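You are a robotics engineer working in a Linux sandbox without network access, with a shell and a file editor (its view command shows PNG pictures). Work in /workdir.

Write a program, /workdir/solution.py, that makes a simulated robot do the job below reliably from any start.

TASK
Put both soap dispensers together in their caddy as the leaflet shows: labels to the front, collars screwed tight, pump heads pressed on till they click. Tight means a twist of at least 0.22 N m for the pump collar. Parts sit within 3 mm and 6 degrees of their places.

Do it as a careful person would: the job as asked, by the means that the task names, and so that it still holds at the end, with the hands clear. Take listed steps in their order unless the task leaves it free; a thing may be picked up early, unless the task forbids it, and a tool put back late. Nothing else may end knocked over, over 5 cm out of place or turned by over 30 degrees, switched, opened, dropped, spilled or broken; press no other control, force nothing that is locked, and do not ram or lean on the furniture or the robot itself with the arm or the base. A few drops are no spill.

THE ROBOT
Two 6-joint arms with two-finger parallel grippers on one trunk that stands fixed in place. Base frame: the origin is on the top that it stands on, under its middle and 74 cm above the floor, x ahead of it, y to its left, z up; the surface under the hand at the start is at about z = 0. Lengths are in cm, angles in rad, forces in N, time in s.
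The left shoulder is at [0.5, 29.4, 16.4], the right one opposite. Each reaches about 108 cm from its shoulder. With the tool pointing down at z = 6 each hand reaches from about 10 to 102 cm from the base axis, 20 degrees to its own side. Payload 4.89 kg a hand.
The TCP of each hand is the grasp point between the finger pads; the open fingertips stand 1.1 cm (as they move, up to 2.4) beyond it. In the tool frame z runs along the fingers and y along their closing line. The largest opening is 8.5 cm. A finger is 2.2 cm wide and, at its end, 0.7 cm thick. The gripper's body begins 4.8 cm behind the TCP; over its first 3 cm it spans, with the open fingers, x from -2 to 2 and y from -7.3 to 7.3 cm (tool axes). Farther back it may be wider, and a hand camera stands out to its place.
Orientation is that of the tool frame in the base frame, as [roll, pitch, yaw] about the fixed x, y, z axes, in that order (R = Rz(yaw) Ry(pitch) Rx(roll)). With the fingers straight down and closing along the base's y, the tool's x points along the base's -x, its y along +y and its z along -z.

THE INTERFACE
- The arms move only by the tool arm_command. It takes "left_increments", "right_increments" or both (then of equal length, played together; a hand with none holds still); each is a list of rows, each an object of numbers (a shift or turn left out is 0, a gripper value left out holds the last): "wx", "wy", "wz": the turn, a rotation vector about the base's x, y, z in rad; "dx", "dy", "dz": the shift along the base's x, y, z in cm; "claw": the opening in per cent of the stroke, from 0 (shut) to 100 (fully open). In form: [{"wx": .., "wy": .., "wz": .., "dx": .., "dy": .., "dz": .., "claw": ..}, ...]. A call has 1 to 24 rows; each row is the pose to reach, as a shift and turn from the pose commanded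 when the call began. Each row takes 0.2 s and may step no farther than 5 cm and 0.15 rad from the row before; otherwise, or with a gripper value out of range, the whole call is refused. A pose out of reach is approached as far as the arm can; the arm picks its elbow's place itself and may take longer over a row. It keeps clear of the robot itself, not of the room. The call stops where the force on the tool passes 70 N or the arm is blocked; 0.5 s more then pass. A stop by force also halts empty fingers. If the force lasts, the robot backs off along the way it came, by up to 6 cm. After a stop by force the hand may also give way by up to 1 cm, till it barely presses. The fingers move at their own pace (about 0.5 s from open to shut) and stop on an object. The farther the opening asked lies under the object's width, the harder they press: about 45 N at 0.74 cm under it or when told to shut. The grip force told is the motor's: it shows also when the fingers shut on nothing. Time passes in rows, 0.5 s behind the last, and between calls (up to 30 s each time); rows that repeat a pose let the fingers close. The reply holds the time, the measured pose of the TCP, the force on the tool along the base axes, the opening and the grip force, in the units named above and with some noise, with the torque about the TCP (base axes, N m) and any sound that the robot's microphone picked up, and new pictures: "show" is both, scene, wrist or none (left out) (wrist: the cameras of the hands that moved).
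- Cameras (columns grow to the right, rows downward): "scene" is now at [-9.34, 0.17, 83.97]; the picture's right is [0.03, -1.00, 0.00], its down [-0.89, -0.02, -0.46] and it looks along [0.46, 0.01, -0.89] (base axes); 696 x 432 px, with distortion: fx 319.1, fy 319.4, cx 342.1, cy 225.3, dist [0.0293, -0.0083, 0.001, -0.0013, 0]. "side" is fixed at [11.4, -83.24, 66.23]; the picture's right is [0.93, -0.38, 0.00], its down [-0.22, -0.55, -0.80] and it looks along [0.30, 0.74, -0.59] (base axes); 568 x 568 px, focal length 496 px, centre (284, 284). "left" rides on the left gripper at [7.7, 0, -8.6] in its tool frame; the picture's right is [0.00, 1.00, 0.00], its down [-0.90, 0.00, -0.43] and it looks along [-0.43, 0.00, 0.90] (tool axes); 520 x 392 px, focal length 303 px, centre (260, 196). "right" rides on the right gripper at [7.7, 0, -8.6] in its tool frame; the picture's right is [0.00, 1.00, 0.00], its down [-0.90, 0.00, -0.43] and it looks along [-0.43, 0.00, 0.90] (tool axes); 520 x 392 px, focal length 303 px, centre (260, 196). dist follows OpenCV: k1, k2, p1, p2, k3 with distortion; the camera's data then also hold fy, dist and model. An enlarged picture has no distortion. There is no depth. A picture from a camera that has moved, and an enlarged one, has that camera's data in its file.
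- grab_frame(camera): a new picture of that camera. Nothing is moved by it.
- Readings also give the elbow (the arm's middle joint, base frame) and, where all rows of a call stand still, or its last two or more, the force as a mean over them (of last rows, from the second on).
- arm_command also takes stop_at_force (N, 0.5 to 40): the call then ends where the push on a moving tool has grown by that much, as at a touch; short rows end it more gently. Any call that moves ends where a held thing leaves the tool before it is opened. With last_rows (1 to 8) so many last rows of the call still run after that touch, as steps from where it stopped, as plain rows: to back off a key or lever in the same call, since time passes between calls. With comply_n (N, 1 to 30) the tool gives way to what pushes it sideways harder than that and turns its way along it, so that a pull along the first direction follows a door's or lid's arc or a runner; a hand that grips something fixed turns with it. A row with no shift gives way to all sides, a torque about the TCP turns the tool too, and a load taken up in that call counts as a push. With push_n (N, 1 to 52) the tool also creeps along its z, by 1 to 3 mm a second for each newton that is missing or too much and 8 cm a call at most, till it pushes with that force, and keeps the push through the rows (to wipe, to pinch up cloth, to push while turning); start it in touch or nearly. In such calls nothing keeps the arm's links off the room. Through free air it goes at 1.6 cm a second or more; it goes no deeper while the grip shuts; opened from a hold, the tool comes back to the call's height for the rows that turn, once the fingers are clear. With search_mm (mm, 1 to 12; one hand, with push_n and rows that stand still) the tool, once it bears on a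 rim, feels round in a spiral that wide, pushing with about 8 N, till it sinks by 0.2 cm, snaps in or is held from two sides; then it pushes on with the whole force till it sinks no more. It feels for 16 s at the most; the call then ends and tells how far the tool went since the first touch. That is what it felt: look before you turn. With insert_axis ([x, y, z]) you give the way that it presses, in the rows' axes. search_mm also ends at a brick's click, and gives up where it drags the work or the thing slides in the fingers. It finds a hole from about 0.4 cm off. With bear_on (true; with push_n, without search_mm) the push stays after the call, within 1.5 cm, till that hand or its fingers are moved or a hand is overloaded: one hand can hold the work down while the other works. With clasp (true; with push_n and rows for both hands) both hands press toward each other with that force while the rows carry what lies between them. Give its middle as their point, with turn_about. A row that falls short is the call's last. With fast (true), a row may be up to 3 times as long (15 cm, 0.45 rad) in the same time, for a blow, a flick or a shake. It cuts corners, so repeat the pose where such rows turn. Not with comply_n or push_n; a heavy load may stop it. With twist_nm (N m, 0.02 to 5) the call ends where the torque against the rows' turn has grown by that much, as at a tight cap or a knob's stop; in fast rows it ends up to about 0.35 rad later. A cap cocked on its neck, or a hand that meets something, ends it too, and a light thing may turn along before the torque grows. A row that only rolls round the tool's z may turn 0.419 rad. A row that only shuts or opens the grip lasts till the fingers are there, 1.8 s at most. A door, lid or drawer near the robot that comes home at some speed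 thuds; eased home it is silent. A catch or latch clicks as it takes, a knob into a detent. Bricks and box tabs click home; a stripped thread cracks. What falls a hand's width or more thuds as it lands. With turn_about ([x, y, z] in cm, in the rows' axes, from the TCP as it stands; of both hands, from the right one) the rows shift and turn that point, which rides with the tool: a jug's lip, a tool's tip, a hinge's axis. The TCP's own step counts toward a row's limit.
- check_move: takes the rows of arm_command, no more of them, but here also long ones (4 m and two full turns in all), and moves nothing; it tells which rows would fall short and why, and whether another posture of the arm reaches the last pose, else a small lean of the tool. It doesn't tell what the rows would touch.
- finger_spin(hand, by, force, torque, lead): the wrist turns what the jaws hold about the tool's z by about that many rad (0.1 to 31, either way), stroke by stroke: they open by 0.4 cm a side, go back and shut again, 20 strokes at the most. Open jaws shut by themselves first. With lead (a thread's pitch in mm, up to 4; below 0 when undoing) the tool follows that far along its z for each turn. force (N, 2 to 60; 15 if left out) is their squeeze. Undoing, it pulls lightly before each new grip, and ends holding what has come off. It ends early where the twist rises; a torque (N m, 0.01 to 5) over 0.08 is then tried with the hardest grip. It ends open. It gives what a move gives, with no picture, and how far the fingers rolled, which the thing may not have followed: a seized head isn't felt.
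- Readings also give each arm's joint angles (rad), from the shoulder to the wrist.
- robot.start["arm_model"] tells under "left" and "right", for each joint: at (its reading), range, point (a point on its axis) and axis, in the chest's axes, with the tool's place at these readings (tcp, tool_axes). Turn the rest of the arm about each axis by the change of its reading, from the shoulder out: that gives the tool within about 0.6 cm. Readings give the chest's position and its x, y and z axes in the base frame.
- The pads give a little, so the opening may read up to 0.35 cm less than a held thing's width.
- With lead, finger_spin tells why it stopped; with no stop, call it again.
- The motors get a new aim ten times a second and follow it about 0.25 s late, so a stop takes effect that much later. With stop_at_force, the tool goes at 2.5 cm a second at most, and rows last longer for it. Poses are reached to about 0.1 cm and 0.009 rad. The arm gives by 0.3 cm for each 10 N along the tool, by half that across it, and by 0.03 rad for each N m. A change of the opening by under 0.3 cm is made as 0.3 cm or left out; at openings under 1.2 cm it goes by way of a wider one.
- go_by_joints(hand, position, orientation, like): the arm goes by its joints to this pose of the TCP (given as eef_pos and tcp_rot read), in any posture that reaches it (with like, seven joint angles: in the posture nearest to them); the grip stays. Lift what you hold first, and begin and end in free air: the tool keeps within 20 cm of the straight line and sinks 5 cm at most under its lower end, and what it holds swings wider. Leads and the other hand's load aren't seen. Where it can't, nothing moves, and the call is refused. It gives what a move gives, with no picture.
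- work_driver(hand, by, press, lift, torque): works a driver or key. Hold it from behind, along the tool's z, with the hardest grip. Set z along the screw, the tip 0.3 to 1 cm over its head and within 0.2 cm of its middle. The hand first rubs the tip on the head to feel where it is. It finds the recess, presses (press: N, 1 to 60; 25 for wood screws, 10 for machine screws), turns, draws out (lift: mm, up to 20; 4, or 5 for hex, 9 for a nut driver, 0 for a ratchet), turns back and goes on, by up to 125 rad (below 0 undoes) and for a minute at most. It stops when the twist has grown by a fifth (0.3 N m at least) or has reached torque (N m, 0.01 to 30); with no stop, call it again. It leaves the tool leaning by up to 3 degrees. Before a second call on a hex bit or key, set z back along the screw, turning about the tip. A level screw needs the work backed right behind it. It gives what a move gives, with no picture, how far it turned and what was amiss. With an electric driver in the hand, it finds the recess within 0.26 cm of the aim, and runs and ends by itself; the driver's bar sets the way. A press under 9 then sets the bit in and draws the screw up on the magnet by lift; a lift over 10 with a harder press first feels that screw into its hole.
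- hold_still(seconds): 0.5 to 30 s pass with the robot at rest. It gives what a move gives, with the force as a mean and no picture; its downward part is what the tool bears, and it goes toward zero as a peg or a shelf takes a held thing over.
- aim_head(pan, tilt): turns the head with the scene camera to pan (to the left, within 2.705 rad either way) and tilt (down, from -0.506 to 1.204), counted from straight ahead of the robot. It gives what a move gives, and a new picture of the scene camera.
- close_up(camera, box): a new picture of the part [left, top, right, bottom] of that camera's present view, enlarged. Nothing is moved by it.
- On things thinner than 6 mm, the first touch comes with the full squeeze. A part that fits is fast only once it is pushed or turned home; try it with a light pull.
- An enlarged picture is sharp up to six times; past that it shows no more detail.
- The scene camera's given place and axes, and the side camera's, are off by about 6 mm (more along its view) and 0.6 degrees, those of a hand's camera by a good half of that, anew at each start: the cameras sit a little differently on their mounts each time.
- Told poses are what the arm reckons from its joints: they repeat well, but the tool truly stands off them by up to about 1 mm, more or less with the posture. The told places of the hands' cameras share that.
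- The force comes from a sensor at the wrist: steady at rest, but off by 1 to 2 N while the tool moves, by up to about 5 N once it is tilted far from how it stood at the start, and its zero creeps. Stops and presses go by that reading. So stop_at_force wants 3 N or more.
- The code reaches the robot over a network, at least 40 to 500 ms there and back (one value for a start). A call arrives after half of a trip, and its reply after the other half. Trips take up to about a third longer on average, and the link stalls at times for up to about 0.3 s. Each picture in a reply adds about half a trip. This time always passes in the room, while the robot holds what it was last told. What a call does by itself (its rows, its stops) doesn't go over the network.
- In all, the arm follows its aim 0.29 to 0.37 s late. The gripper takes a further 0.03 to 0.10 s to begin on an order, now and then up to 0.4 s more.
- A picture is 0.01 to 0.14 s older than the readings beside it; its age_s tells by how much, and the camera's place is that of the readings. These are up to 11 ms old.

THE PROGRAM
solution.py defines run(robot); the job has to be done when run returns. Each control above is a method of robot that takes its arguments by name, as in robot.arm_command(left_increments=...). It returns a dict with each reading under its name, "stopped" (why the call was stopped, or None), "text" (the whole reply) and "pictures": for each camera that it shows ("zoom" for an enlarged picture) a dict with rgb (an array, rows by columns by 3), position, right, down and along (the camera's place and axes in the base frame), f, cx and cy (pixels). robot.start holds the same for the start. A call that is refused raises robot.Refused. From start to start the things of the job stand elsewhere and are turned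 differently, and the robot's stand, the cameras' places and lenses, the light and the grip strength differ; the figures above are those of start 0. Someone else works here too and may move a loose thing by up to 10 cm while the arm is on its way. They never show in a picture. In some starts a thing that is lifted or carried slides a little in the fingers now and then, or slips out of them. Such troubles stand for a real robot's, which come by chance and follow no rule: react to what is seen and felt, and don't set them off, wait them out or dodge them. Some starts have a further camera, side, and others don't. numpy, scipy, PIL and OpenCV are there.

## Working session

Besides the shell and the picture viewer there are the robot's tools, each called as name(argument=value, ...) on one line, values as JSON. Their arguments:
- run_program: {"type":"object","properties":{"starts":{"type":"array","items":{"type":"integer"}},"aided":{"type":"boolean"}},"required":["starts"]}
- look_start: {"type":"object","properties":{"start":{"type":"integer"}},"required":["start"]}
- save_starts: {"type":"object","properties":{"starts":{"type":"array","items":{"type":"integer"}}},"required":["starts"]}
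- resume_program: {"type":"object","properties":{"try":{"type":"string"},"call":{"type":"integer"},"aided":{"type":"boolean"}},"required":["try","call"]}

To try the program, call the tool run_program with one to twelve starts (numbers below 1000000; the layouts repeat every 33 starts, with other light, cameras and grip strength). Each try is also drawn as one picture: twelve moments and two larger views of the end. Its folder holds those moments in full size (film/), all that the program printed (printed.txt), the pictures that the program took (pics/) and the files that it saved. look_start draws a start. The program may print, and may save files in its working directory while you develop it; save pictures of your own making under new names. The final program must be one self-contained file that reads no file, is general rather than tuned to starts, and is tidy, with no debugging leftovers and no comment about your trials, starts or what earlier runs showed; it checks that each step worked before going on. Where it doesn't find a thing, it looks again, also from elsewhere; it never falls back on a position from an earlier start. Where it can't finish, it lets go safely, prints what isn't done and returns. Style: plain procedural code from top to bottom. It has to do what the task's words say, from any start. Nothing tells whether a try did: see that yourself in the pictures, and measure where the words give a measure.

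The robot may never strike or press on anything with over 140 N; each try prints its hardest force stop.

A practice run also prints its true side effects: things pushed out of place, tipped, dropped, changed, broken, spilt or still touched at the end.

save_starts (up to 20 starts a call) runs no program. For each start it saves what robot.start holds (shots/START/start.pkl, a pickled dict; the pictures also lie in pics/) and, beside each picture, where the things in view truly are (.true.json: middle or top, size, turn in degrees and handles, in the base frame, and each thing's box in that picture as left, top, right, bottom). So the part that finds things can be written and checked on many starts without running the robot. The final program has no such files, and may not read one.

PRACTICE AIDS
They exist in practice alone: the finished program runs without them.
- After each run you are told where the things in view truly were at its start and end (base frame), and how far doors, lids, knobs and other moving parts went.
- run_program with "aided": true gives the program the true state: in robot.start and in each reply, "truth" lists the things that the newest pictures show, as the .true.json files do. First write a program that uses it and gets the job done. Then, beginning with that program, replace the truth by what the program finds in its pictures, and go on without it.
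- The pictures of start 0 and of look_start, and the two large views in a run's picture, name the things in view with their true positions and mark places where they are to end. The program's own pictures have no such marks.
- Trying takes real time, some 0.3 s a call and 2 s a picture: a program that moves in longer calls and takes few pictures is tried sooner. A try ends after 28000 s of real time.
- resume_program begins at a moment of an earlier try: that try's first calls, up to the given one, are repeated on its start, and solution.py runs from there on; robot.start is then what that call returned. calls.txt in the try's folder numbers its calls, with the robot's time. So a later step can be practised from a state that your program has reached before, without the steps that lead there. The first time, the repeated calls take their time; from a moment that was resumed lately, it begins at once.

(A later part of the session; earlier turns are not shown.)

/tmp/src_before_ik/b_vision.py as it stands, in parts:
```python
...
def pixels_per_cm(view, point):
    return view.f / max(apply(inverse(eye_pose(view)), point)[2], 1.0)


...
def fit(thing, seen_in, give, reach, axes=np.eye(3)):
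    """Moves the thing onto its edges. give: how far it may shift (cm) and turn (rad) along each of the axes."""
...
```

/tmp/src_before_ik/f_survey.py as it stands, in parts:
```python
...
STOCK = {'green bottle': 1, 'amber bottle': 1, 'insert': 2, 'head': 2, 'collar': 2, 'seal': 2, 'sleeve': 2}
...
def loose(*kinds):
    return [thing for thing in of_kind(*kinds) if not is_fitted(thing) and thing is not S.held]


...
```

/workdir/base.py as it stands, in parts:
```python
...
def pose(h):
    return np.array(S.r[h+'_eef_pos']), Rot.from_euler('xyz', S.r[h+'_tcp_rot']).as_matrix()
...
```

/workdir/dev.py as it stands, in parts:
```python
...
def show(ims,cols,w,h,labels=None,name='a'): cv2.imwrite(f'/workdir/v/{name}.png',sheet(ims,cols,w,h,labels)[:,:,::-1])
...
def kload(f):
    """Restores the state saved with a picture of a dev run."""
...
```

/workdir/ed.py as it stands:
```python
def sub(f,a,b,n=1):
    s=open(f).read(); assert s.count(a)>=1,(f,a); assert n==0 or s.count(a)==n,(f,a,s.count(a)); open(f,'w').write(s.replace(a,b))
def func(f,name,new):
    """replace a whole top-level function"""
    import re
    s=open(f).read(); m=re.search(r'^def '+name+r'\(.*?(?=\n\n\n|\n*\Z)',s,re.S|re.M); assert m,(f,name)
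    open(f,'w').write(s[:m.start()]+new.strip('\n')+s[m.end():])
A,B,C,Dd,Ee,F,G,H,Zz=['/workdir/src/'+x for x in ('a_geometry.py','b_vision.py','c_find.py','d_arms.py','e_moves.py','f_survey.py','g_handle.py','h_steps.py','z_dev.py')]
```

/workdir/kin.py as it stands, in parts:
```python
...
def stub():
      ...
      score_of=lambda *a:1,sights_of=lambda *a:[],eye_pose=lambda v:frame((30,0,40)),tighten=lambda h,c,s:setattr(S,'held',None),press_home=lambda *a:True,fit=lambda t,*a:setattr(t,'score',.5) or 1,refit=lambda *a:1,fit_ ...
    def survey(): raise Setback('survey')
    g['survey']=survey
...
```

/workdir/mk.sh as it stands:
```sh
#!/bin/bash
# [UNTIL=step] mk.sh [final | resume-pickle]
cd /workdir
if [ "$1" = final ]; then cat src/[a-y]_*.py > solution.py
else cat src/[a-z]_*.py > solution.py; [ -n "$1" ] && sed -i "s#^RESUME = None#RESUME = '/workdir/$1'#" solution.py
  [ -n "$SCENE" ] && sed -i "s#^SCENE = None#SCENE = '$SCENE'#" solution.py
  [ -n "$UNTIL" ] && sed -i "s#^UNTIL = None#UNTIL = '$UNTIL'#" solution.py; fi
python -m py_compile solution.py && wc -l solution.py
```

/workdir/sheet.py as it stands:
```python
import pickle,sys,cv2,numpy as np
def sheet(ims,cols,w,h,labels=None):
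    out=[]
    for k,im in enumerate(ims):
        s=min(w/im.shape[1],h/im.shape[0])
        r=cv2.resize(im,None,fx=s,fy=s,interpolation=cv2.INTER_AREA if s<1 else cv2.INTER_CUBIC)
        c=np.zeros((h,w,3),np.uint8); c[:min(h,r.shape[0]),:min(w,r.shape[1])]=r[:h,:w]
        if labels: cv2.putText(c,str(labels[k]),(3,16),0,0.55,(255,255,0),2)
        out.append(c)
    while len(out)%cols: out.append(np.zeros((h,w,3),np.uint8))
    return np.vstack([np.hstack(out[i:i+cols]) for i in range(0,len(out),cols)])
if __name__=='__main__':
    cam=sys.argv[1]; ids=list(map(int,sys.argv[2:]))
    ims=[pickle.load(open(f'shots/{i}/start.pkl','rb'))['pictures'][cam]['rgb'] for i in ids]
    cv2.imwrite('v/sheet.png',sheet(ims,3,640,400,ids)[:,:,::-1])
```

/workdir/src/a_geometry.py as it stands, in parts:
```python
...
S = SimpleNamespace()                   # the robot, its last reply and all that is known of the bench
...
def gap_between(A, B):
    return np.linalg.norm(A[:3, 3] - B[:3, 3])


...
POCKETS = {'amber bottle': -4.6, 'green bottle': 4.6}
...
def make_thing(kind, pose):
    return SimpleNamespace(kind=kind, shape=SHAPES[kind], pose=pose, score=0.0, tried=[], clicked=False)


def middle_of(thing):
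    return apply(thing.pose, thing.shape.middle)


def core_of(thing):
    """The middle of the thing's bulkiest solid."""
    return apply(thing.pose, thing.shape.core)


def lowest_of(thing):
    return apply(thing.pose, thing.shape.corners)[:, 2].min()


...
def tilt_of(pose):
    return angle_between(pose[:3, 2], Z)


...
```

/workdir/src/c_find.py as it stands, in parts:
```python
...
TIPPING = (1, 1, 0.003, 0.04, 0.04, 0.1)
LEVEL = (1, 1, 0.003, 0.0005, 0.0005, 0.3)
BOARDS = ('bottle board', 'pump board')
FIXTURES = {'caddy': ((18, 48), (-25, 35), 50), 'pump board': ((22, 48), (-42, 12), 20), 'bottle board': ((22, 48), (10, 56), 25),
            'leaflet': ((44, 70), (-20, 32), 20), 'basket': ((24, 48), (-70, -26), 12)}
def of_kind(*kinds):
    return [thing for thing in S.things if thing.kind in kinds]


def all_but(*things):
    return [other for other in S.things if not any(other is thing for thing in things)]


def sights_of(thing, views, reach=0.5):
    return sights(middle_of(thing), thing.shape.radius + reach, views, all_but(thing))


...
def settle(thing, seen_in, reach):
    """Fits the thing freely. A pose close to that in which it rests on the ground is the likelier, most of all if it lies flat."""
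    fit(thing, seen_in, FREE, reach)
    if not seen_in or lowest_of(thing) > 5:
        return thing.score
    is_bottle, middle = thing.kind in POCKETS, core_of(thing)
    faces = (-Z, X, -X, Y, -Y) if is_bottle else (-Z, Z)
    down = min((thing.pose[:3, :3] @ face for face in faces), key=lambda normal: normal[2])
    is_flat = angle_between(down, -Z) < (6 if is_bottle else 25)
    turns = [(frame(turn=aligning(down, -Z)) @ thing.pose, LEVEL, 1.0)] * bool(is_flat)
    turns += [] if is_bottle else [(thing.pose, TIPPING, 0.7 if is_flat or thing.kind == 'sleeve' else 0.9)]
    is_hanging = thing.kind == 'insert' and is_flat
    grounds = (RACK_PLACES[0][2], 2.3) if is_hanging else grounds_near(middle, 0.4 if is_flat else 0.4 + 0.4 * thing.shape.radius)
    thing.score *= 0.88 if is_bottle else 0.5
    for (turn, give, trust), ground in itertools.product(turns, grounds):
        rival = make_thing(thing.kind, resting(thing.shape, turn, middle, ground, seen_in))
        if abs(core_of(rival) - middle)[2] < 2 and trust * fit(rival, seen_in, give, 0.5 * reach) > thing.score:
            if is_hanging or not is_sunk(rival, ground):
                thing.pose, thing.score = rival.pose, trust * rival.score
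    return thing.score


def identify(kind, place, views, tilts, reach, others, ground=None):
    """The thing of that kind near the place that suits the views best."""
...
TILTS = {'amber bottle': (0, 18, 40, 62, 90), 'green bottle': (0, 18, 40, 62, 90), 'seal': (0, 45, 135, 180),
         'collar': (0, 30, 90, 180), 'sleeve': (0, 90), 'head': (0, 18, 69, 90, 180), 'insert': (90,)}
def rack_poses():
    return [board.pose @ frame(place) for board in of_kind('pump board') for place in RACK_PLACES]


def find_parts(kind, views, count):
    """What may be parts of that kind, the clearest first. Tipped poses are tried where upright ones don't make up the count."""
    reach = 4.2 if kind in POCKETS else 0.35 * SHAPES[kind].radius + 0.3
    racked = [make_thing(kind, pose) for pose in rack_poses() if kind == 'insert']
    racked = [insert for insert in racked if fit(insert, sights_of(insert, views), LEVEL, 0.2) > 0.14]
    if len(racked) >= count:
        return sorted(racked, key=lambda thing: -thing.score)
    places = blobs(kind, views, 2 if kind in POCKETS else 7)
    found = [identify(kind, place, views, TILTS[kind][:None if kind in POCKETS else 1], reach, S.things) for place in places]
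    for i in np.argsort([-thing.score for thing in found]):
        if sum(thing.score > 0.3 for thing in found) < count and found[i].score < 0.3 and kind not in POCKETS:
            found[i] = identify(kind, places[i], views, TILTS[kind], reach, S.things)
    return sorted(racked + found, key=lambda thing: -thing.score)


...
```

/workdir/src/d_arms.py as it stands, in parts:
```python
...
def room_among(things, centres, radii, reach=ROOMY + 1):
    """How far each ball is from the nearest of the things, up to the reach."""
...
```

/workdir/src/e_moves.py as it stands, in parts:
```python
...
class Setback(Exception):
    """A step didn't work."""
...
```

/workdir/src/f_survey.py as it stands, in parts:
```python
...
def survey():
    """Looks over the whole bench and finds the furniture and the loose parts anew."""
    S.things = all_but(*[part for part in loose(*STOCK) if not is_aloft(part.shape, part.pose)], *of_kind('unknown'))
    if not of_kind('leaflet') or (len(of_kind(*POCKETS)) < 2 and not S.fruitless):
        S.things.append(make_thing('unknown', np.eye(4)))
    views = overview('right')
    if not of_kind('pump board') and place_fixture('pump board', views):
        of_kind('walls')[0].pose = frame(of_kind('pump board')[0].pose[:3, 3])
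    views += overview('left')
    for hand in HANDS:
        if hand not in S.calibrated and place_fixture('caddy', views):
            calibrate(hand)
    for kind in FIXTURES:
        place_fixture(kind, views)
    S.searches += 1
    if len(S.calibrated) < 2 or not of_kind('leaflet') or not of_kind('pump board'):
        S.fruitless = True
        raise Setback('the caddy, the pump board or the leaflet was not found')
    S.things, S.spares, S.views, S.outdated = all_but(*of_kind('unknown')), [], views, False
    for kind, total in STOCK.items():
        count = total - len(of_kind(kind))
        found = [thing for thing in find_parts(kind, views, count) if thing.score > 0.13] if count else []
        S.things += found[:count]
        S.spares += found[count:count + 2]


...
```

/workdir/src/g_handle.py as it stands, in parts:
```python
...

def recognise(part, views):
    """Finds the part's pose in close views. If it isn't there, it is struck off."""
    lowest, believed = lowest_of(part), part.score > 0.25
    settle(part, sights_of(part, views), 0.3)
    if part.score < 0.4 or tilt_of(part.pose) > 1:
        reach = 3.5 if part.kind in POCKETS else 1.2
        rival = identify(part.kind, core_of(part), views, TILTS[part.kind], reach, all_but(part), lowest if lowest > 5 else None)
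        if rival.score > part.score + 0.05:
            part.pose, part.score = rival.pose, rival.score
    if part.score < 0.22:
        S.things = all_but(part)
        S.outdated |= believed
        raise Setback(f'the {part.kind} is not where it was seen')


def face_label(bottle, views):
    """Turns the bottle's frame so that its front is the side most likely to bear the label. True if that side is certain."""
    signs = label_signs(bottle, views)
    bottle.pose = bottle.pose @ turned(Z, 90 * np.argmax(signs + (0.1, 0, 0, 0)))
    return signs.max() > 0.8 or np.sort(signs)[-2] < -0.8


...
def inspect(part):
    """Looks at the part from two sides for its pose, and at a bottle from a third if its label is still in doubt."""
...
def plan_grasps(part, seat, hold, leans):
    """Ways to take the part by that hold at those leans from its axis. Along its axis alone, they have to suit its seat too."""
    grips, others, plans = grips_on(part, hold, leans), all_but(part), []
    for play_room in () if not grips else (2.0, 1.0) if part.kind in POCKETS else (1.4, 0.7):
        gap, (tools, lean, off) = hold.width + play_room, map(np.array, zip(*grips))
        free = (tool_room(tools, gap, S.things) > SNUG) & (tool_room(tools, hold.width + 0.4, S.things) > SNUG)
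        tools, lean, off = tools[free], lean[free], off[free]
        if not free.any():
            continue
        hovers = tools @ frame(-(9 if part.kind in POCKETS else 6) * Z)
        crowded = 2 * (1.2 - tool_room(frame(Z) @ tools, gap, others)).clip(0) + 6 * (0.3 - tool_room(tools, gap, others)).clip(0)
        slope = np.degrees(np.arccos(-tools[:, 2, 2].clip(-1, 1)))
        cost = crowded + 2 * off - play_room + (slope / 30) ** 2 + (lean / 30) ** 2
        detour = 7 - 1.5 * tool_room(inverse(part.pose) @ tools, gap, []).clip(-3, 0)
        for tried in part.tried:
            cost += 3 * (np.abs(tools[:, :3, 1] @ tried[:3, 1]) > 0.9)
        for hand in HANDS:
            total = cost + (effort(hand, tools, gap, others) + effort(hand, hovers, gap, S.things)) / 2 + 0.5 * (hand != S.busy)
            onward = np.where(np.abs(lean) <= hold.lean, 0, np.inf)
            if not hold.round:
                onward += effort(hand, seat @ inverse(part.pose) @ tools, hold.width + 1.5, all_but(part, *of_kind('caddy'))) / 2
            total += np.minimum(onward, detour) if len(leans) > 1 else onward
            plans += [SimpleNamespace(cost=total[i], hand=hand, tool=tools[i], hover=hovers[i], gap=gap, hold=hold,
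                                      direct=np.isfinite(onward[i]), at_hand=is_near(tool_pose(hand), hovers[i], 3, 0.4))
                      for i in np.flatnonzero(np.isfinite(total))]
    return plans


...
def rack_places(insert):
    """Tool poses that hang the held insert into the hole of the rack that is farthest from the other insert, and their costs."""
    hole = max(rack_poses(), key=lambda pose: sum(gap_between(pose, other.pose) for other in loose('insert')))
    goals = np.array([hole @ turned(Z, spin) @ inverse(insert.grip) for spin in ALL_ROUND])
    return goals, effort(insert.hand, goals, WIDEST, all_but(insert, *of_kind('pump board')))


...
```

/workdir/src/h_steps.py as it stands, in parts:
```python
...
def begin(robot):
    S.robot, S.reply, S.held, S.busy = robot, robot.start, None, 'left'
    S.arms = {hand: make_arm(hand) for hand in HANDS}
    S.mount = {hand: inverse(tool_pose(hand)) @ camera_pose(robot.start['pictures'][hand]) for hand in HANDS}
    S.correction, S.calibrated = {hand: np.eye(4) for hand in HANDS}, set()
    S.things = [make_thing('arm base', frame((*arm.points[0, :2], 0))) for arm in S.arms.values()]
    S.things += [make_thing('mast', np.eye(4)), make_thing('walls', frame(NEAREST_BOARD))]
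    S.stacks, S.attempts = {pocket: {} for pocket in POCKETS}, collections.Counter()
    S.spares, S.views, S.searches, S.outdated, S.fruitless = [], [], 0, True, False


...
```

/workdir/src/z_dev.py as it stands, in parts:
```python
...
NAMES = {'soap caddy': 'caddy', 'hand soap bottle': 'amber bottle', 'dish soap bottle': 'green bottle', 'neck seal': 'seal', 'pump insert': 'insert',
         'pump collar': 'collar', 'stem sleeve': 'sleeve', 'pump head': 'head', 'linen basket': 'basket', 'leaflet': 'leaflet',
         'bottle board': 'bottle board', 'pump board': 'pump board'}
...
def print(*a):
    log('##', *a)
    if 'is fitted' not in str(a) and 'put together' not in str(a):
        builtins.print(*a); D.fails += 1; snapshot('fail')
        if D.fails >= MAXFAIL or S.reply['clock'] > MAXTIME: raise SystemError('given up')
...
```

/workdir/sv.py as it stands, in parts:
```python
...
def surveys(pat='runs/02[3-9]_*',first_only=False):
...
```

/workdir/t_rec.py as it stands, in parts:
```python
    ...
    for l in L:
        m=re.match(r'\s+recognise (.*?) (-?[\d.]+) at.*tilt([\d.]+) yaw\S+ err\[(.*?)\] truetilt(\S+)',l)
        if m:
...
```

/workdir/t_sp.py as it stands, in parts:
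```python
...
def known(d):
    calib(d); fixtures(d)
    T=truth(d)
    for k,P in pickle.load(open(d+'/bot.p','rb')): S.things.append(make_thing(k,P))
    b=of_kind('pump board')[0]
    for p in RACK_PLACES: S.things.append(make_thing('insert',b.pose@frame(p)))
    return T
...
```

```bash
cd /workdir && cp -r src src_033 && cat > p1.py <<'E'
from ed import *
# rack candidates
sub(C,'''    racked = [make_thing(kind, pose) for pose in rack_poses() if kind == 'insert']
    racked = [insert for insert in racked if fit(insert, sights_of(insert, views), LEVEL, 0.2) > 0.14]
    if len(racked) >= count:
''','''    racked = [racked_insert(pose, views) for pose in rack_poses() if kind == 'insert']
    if sum(insert.score > TRACE for insert in racked) >= count:
''')
sub(C,'''def find_parts(kind, views, count):''','''def racked_insert(pose, views):
    """The insert at that place in the rack. Glare can hide it there, so it stays a guess even where nothing shows."""
    insert = make_thing('insert', pose)
    if fit(insert, sights_of(insert, views), LEVEL, 0.2) <= TRACE:
        insert.pose, insert.score = pose, TRACE
    return insert


def find_parts(kind, views, count):''')
sub(C,'''BOARDS = ('bottle board', 'pump board')
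''','''TRACE, LIKELY, SURE = 0.13, 0.22, 0.26  # scores of a match
BOARDS = ('bottle board', 'pump board')
''')
sub(C,'''    turns += [] if is_bottle else [(thing.pose, TIPPING, 0.7 if is_flat or thing.kind == 'sleeve' else 0.9)]
''','''    is_blurred = thing.kind == 'sleeve' and max(pixels_per_cm(view, middle) for view, _ in seen_in) < 15
    turns += [] if is_bottle else [(thing.pose, TIPPING, 0.7 if is_flat or is_blurred else 0.9)]
''')
sub(F,'''    for kind, total in STOCK.items():
        count = total - len(of_kind(kind))
        found = [thing for thing in find_parts(kind, views, count) if thing.score > 0.13] if count else []
        S.things += found[:count]
        S.spares += found[count:count + 2]
''','''    find_stock(views)
''')
sub(F,'''def survey():''','''def admit(part):
    """Takes a find for true, unless all of its kind are known or another part lies there; then it is kept as a spare."""
    is_wanted = len(of_kind(part.kind)) < STOCK[part.kind] and room_among(of_kind(*STOCK), core_of(part)[None], 0)[0] > 0.2
    (S.things if is_wanted else S.spares).append(part)


def find_stock(views):
    """Finds the parts that aren't known. Doubtful finds come last, lest they hide others; one counts less where it proved false before."""
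    doubtful = []
    for kind, total in STOCK.items():
        count = total - len(of_kind(kind))
        found = [part for part in find_parts(kind, views, count) if part.score >= TRACE] if count else []
        for part in found:
            part.score -= 0.05 * sum(other.kind == kind and gap_between(other.pose, part.pose) < 2 for other in S.refuted)
        for part in sorted(found, key=lambda part: -part.score)[:count + 2]:
            if part.score > SURE:
                admit(part)
            else:
                doubtful.append(part)
    for part in sorted(doubtful, key=lambda part: -part.score):
        admit(part)


def survey():''')
func(G,'recognise','''def recognise(part, views):
    """Finds the part's pose in close views. If it isn't there, it is struck off.
    Of an insert that doesn't show in the rack, the fingers have to tell."""
    guess, is_sure, lowest = make_thing(part.kind, part.pose), part.score > SURE, lowest_of(part)
    settle(part, sights_of(part, views), 0.3)
    if part.score < 0.4 or tilt_of(part.pose) > 1:
        reach = 3.5 if part.kind in POCKETS else 1.2
        rival = identify(part.kind, core_of(part), views, TILTS[part.kind], reach, all_but(part), lowest if lowest > 5 else None)
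        if rival.score > part.score + 0.05:
            part.pose, part.score = rival.pose, rival.score
    is_racked = part.kind == 'insert' and tilt_of(guess.pose) < 10 and any(gap_between(guess.pose, pose) < 0.7 for pose in rack_poses())
    if part.score < LIKELY and is_racked and not part.tried:
        part.pose, part.score = guess.pose, LIKELY
    elif part.score < (LIKELY if len(views) > 1 else 0.1):
        S.things, S.outdated = all_but(part), S.outdated or is_sure
        S.refuted.append(guess)
        raise Setback(f'the {part.kind} is not where it was seen')
''')
sub(G,'''        recognise(part, views)
        if part.kind in POCKETS:
            face_label(part, views)
    else:''','''        recognise(part, views)
        if part.score < LIKELY:
            views = inspect(part)
        elif part.kind in POCKETS:
            face_label(part, views)
    else:''')
sub(G,'''        cost = crowded + 2 * off - play_room + (slope / 30) ** 2 + (lean / 30) ** 2
''','''        hidden = 3 * (lean > 0) * (part.kind == 'insert')       # it would point away from the camera
        cost = crowded + hidden + 2 * off - play_room + (slope / 30) ** 2 + (lean / 30) ** 2
''')
sub(G,"for other in loose('insert')))","for other in of_kind('insert') if other is not insert))")
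sub(H,"S.spares, S.views, S.searches, S.outdated, S.fruitless = [], [], 0, True, False","S.spares, S.refuted, S.views, S.searches, S.outdated, S.fruitless = [], [], [], 0, True, False")
E
python p1.py && ./mk.sh && cat sv.py && cat > t_sv.py <<'E'
import sys; sys.path.insert(0,'/workdir')
from sv import *
for name,views,truth,allt in surveys(*sys.argv[1:]):
    out=[]; t0=time.process_time(); S.spares=[]; S.refuted=[]; before=list(S.things); counts={k:n-len(of_kind(k)) for k,n in STOCK.items()}
    find_stock(views)
    for kind,count in counts.items():
        found=[t for t in of_kind(kind) if not any(t is b for b in before)]; sp=[t for t in S.spares if t.kind==kind][:1]
        tr=[t for t in truth if NAMES[t['name']]==kind]; n=0; o=''
        for i,f in enumerate(found+sp):
            e=[np.linalg.norm(middle_of(f)-t['centre']) for t in tr]; o+='s'*(i>=len(found))
            if e and min(e)<1.2:
                t=tr[np.argmin(e)]; n+=i<len(found); dt=abs(tilt_of(f.pose)-(t['tilt'] or 0)); dt=min(dt,abs(180-dt)) if kind=='sleeve' else dt
                o+=f"{f.score*100:2.0f}"+(f"(e{min(e):.1f} dt{dt:.0f})" if min(e)>0.35 or dt>8 else '')+' '
            else: o+=f"F{f.score*100:2.0f} "
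        if count: out.append(f"{kind[:2]}{'' if n==count else '!!'} {o}")
    print(f'{name:15s}','| '.join(out),f'{time.process_time()-t0:.0f}s',flush=True)
E
export OPENBLAS_NUM_THREADS=1; (timeout 560 python t_sv.py 'runs/030_*' > o1.txt 2>&1 &) ; timeout 560 python t_sv.py 'runs/032_*' > o2.txt 2>&1; sleep 5; cat o1.txt o2.txt
```

```text
1954 solution.py
"""survey test data: every survey of the aided runs"""
import sys; sys.path.insert(0,'/workdir')
from dev import *
import re
def surveys(pat='runs/02[3-9]_*',first_only=False):
    for d in sorted(glob.glob(pat)):
        if not os.path.exists(d+'/k'): continue
        L=open(d+'/log.txt').read().split('\n'); groups=[]; cur=[]
        for l in L:
            m=re.match(r'(\d+) [LR] grab_frame look<overview',l)
            if m: cur.append(int(m.group(1)))
            elif l.startswith('    cpu') and cur: groups.append(cur); cur=[]
        ks=sorted(int(os.path.basename(f)[:4]) for f in glob.glob(d+'/k/*.pkl'))
        for gi,g in enumerate(groups[:1] if first_only else groups):
            later=[k for k in ks if k>g[-1] and 'calibrate' not in pickle.load(open(f'{d}/k/{k:04d}.pkl','rb'))['why']]
            if not later: continue
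            views=[kload(f'{d}/k/{k:04d}.pkl') for k in g]
            p=pickle.load(open(f'{d}/k/{later[0]:04d}.pkl','rb')); kload(f'{d}/k/{later[0]:04d}.pkl')
            fitted=[t for t,x in zip(S.things,p['things']) if x[3]]
            S.stacks={'amber bottle':dict(enumerate(fitted)),'green bottle':{}}
            allthings=list(S.things); S.things=[t for t in S.things if t.kind not in STOCK or is_fitted(t)]
            truth=[]
            for v in views:
                for t in v.truth:
                    if NAMES.get(t['name']) in STOCK and not any(t['name']==o['name'] and np.linalg.norm(np.subtract(t['centre'],o['centre']))<0.3 for o in truth):
                        if not any(f.kind==NAMES[t['name']] and np.linalg.norm(middle_of(f)-t['centre'])<1 for f in fitted): truth.append(t)
            yield f'{d[5:]}#{gi}',views,truth,allthings
030_start330#0  gr 41 | am 36 | in 42 40 | he 43 41 | co 52 48 | se 52 50 sF13 | sl 37 33 sF18  32s
030_start331#0  gr 39 | am 47 | in 45 39 | he 43 42 sF16 | co 51 40 | se 57 38 | sl 43 34 sF15  35s
030_start335#0  gr 46 | am 30(e0.5 dt0) | in 49 42 | he 46 39 sF13 | co 56 48 sF15 | se 54 51 | sl 41 36  29s
030_start338#0  gr 51 | am 41 | in 48 38 | he 41 38 | co 44 41 | se 57 56 sF16 | sl 34 26 sF15  33s
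030_start339#0  gr 34 sF14 | am 38 | in 47 46 | he 41 40 sF18 | co 45 41 | se 60 53 sF15 | sl 45 37  27s
030_start342#0  gr 47 | am 44 | in 45 42 | he 46 45 sF15 | co 55 49 sF16 | se 54 54 sF17 | sl 45 38 sF15  36s
030_start346#0  gr 48 | am 43 | in 44 42 | he 43 42 | co 53 49 sF18 | se 53 51 sF16 | sl 40 36  30s
030_start347#0  gr 47 | am 49 | in 44 40 | he 46 44 | co 49 44 sF14 | se 59 54 sF17 | sl 37 24 sF21  40s
030_start347#1  he 46 46 | sl 28 sF19  11s
030_start354#0  gr 61 | am 41 | in 44 37 | he 43 42 sF15 | co 50 50 | se 56 53 sF14 | sl 34 31 sF14  29s
030_start356#0  gr 47 s46 | am 45 | in 47 45 | he 46 44 sF13 | co 51 45 | se 61 49 sF14 | sl 43 32 sF21  29s
030_start356#1  gr 51 | in 48 40 | he 46 40 sF17 | co 51 43 | se 62 50 sF17 | sl 44 35  17s
030_start358#0  gr 27(e1.0 dt6) sF17 | am 37 | in 41 32 | he 39 36 sF15 | co 51 46 | se!! 49 F16 sF20 | sl 42 25 sF20  38s
030_start358#1  in 46 30 | he 39 35 sF14 | co 51 44 | se 29 sF21 | sl!! 46 F24 s23  25s
030_start362#0  gr 53 s53 | am 40 | in 49 40 | he 44 41 sF15 | co 52 41 | se 56 33 sF15 | sl 46 32 sF17  28s
032_start333#0  in 45 43 | he 42 42 | co 47 45 | se 50 46 | sl 36 33  15s
032_start333#1  in 46 42 | he 42 30(e0.2 dt18) | co 46 42 | se 45 44 | sl 24(e0.1 dt90)  41s
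032_start333#2  in 42 40 | he 41 28 sF16 | co 47 42 | se 46 43 | sl 26(e0.2 dt90)  37s
032_start333#3  in 43 40 | he 41 28(e0.2 dt18) sF14 | co 45 40 | se 45 44 | sl 23(e0.1 dt90) sF14  37s
032_start337#0  in 37 35 | he 45 39 | co 53 52 sF16 | se 55 49 | sl 30 25 sF15  14s
032_start337#1  in 35 25(e0.7 dt1) sF13 | he!! 39 | se 35 sF18  44s
032_start340#0  in 44 44 | he 44 42 sF18 | co 53 40 | se 61 57 sF20 | sl 47 44 sF20  14s
032_start340#1  in!! 49 F13 | he!! 21 F14 sF20 | co 50 47 | se 68 60 sF19 | sl 44 sF19  44s
032_start340#2  in!! 39 F13 | he!! 19 sF17 | co 51 39 | se 65 54 sF18 | sl 44 sF23  35s
032_start340#3  in!! 43 F13 | he!! 21(e0.2 dt111) F15 sF24 | co 48 42 | se 63 56 sF18 | sl 43 sF21  42s
032_start340#4  in!! 40 F13 | he!! 21 sF20 | se 60 sF17 | sl 45 sF24  32s
032_start340#5  in!! 46 F13 | he 30 sF15 | se 58 sF20 | sl 36 sF21  22s
032_start340#6  in!! 46 F13 | he 27(e0.2 dt18) sF21 | se 59 sF15 | sl 35 sF20  43s
032_start343#0  in 47 39 | he 45 42 | co 55 53 | se 56 54 sF22 | sl 49 31 sF19  16s
032_start343#1  in 38 38 sF13 | he 44 39  26s
032_start343#2  in!! 46 F13 | he 27 21 sF16  46s
```

```bash
cd /workdir && cat > t_slv.py <<'E'
import sys,re; sys.path.insert(0,'/workdir')
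from dev import *
out=[]
for d in sorted(glob.glob('runs/02[5-8]_start*')+glob.glob('runs/03[02]_start*')):
    try: L=open(d+'/log.txt').read().split('\n')
    except: continue
    for a,b in zip(L,L[1:]):
        m=re.match(r'(\d+) [LR] close_up look<grasp',a); n=re.match(r'\s+recognise sleeve (\S+) at\[(.*?)\] tilt(\S+).*err\[(.*?)\] truetilt(\S+)',b)
        if m and n and os.path.exists(f'{d}/k/{int(m[1]):04d}.pkl'):
            v=kload(f'{d}/k/{int(m[1]):04d}.pkl'); S.refuted=[]
            at=np.array(n[2].split(),float); p=min(of_kind('sleeve'),key=lambda t:np.linalg.norm(t.pose[:3,3]-at))
            if float(n[1])>0.42: continue
            try: recognise(p,[v]); r=''
            except Setback: r='struck'
            print(d[5:],n[1],n[3],'true',n[5],'e',round(np.linalg.norm(np.array(n[4].split(),float)),1),'->',round(p.score,2),round(tilt_of(p.pose)),r,flush=True)
E
cat > t_over.py <<'E'
import sys; sys.path.insert(0,'/workdir')
import dev
from sv import *
_mv=dev.make_view
def mv(hand,p,gap):
    lin=(p['rgb']/255.)**2.2; m=np.median(lin.mean(2)); p['rgb']=(255*(lin*0.62/m).clip(0,1)**(1/2.2)).astype('u1'); return _mv(hand,p,gap)
dev.make_view=mv
ims=[]
for name,views,truth,allt in surveys('runs/030_start33*',True):
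    out=[]; t0=time.process_time(); S.spares=[]; S.refuted=[]; before=list(S.things); counts={k:n-len(of_kind(k)) for k,n in STOCK.items()}
    find_stock(views); ims+=[views[1].rgb,views[3].rgb]
    for kind,count in counts.items():
        found=[t for t in of_kind(kind) if not any(t is b for b in before)]; sp=[t for t in S.spares if t.kind==kind][:1]
        tr=[t for t in truth if NAMES[t['name']]==kind]; n=0; o=''
        for i,f in enumerate(found+sp):
            e=[np.linalg.norm(middle_of(f)-t['centre']) for t in tr]; o+='s'*(i>=len(found))
            if e and min(e)<1.2: n+=i<len(found); o+=f"{f.score*100:2.0f} "
            else: o+=f"F{f.score*100:2.0f} "
        if count: out.append(f"{kind[:2]}{'' if n==count else '!!'} {o}")
    print(f'{name:15s}','| '.join(out),f'{time.process_time()-t0:.0f}s',flush=True)
show(ims[:8],4,390,294)
E
export OPENBLAS_NUM_THREADS=1; (timeout 500 python t_slv.py > o1.txt 2>&1 &) ; timeout 500 python t_over.py > o2.txt 2>&1; cat o1.txt o2.txt
```

```text
025_start200 0.37 0.0 true 0 e 0.0 -> 0.42 0 
025_start200 0.38 0.0 true 0 e 0.0 -> 0.43 0 
025_start202 0.40 0.0 true 0 e 0.1 -> 0.43 0 
025_start202 0.41 0.0 true 0 e 0.1 -> 0.42 0 
025_start203 0.34 0.0 true 0 e 0.1 -> 0.4 0 
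025_start203 0.41 0.0 true 0 e 0.0 -> 0.44 0 
025_start211 0.36 0.0 true 0 e 0.1 -> 0.4 0 
025_start214 0.39 0.0 true 0 e 0.1 -> 0.43 0 
025_start215 0.35 0.0 true 0 e 0.1 -> 0.42 0 
025_start220 0.42 0.0 true 0 e 0.1 -> 0.44 0 
025_start220 0.36 0.0 true 0 e 0.1 -> 0.39 0 
025_start224 0.38 0.0 true 0 e 0.1 -> 0.45 0 
025_start226 0.41 0.0 true 0 e 0.1 -> 0.53 0 
025_start226 0.32 0.0 true 0 e 0.1 -> 0.44 0 
025_start230 0.42 0.0 true 0 e 0.1 -> 0.44 0 
025_start230 0.38 0.0 true 0 e 0.1 -> 0.42 0 
026_start246 0.42 0.0 true 0 e 0.1 -> 0.42 0 
026_start249 0.41 0.0 true 0 e 0.1 -> 0.41 0 
026_start250 0.40 0.0 true 0 e 0.1 -> 0.4 0 
026_start250 0.37 0.0 true 0 e 0.0 -> 0.37 0 
026_start252 0.38 0.0 true 0 e 0.1 -> 0.38 0 
026_start254 0.39 0.0 true 0 e 0.1 -> 0.39 0 
026_start258 0.42 0.0 true 0 e 0.2 -> 0.42 0 
027_start279 0.42 0.0 true 0 e 0.2 -> 0.42 0 
027_start283 0.40 0.0 true 0 e 0.1 -> 0.4 0 
027_start285 0.41 0.0 true 0 e 0.1 -> 0.41 0 
028_start297 0.39 0.0 true 0 e 0.0 -> 0.39 0 
028_start297 0.37 0.0 true 0 e 0.2 -> 0.37 0 
028_start302 0.39 0.0 true 0 e 0.1 -> 0.39 0 
028_start323 0.42 0.0 true 0 e 0.2 -> 0.42 0 
028_start323 0.42 0.0 true 0 e 0.1 -> 0.42 0 
028_start327 0.38 0.0 true 0 e 0.0 -> 0.38 0 
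030_start330 0.42 0.0 true 0 e 0.1 -> 0.42 0 
030_start347 0.41 0.0 true 0 e 0.0 -> 0.41 0 
030_start347 0.41 0.0 true 0 e 0.0 -> 0.41 0 
030_start354 0.40 0.0 true 0 e 0.1 -> 0.4 0 
032_start333 0.39 0.0 true 0 e 0.2 -> 0.39 0 
032_start333 0.15 0.0 true 90 e 0.2 -> 0.22 91 
032_start333 0.17 0.0 true 90 e 0.1 -> 0.17 0 
032_start333 0.18 0.0 true 90 e 0.2 -> 0.18 0 
032_start345 0.41 0.0 true 0 e 0.1 -> 0.41 0 
030_start330#0  gr 43 | am 37 | in 18 13 | he 40 30 sF14 | co 48 46 | se!! | sl!! 33 F31 sF28  53s
030_start331#0  gr 27 sF15 | am 39 sF15 | in 41 28 | he 35 30 sF17 | co!! 39 F30 s27 | se 65 44 | sl 46 21 sF15  53s
030_start335#0  gr 42 | am 29 | in 45 42 | he 35 33 sF16 | co 48 36 | se 57 54 | sl 35 21  33s
030_start338#0  gr 54 | am 41 s41 | in 32 27 | he 37 33 sF15 | co 34 33 | se 60 59 sF17 | sl 37 27 sF17  40s
030_start339#0  gr 22 sF14 | am 39 | in 18 15 | he!! 34 F25 sF18 | co 42 38 | se 65 60 | sl!! 43 F19 sF13  42s
```

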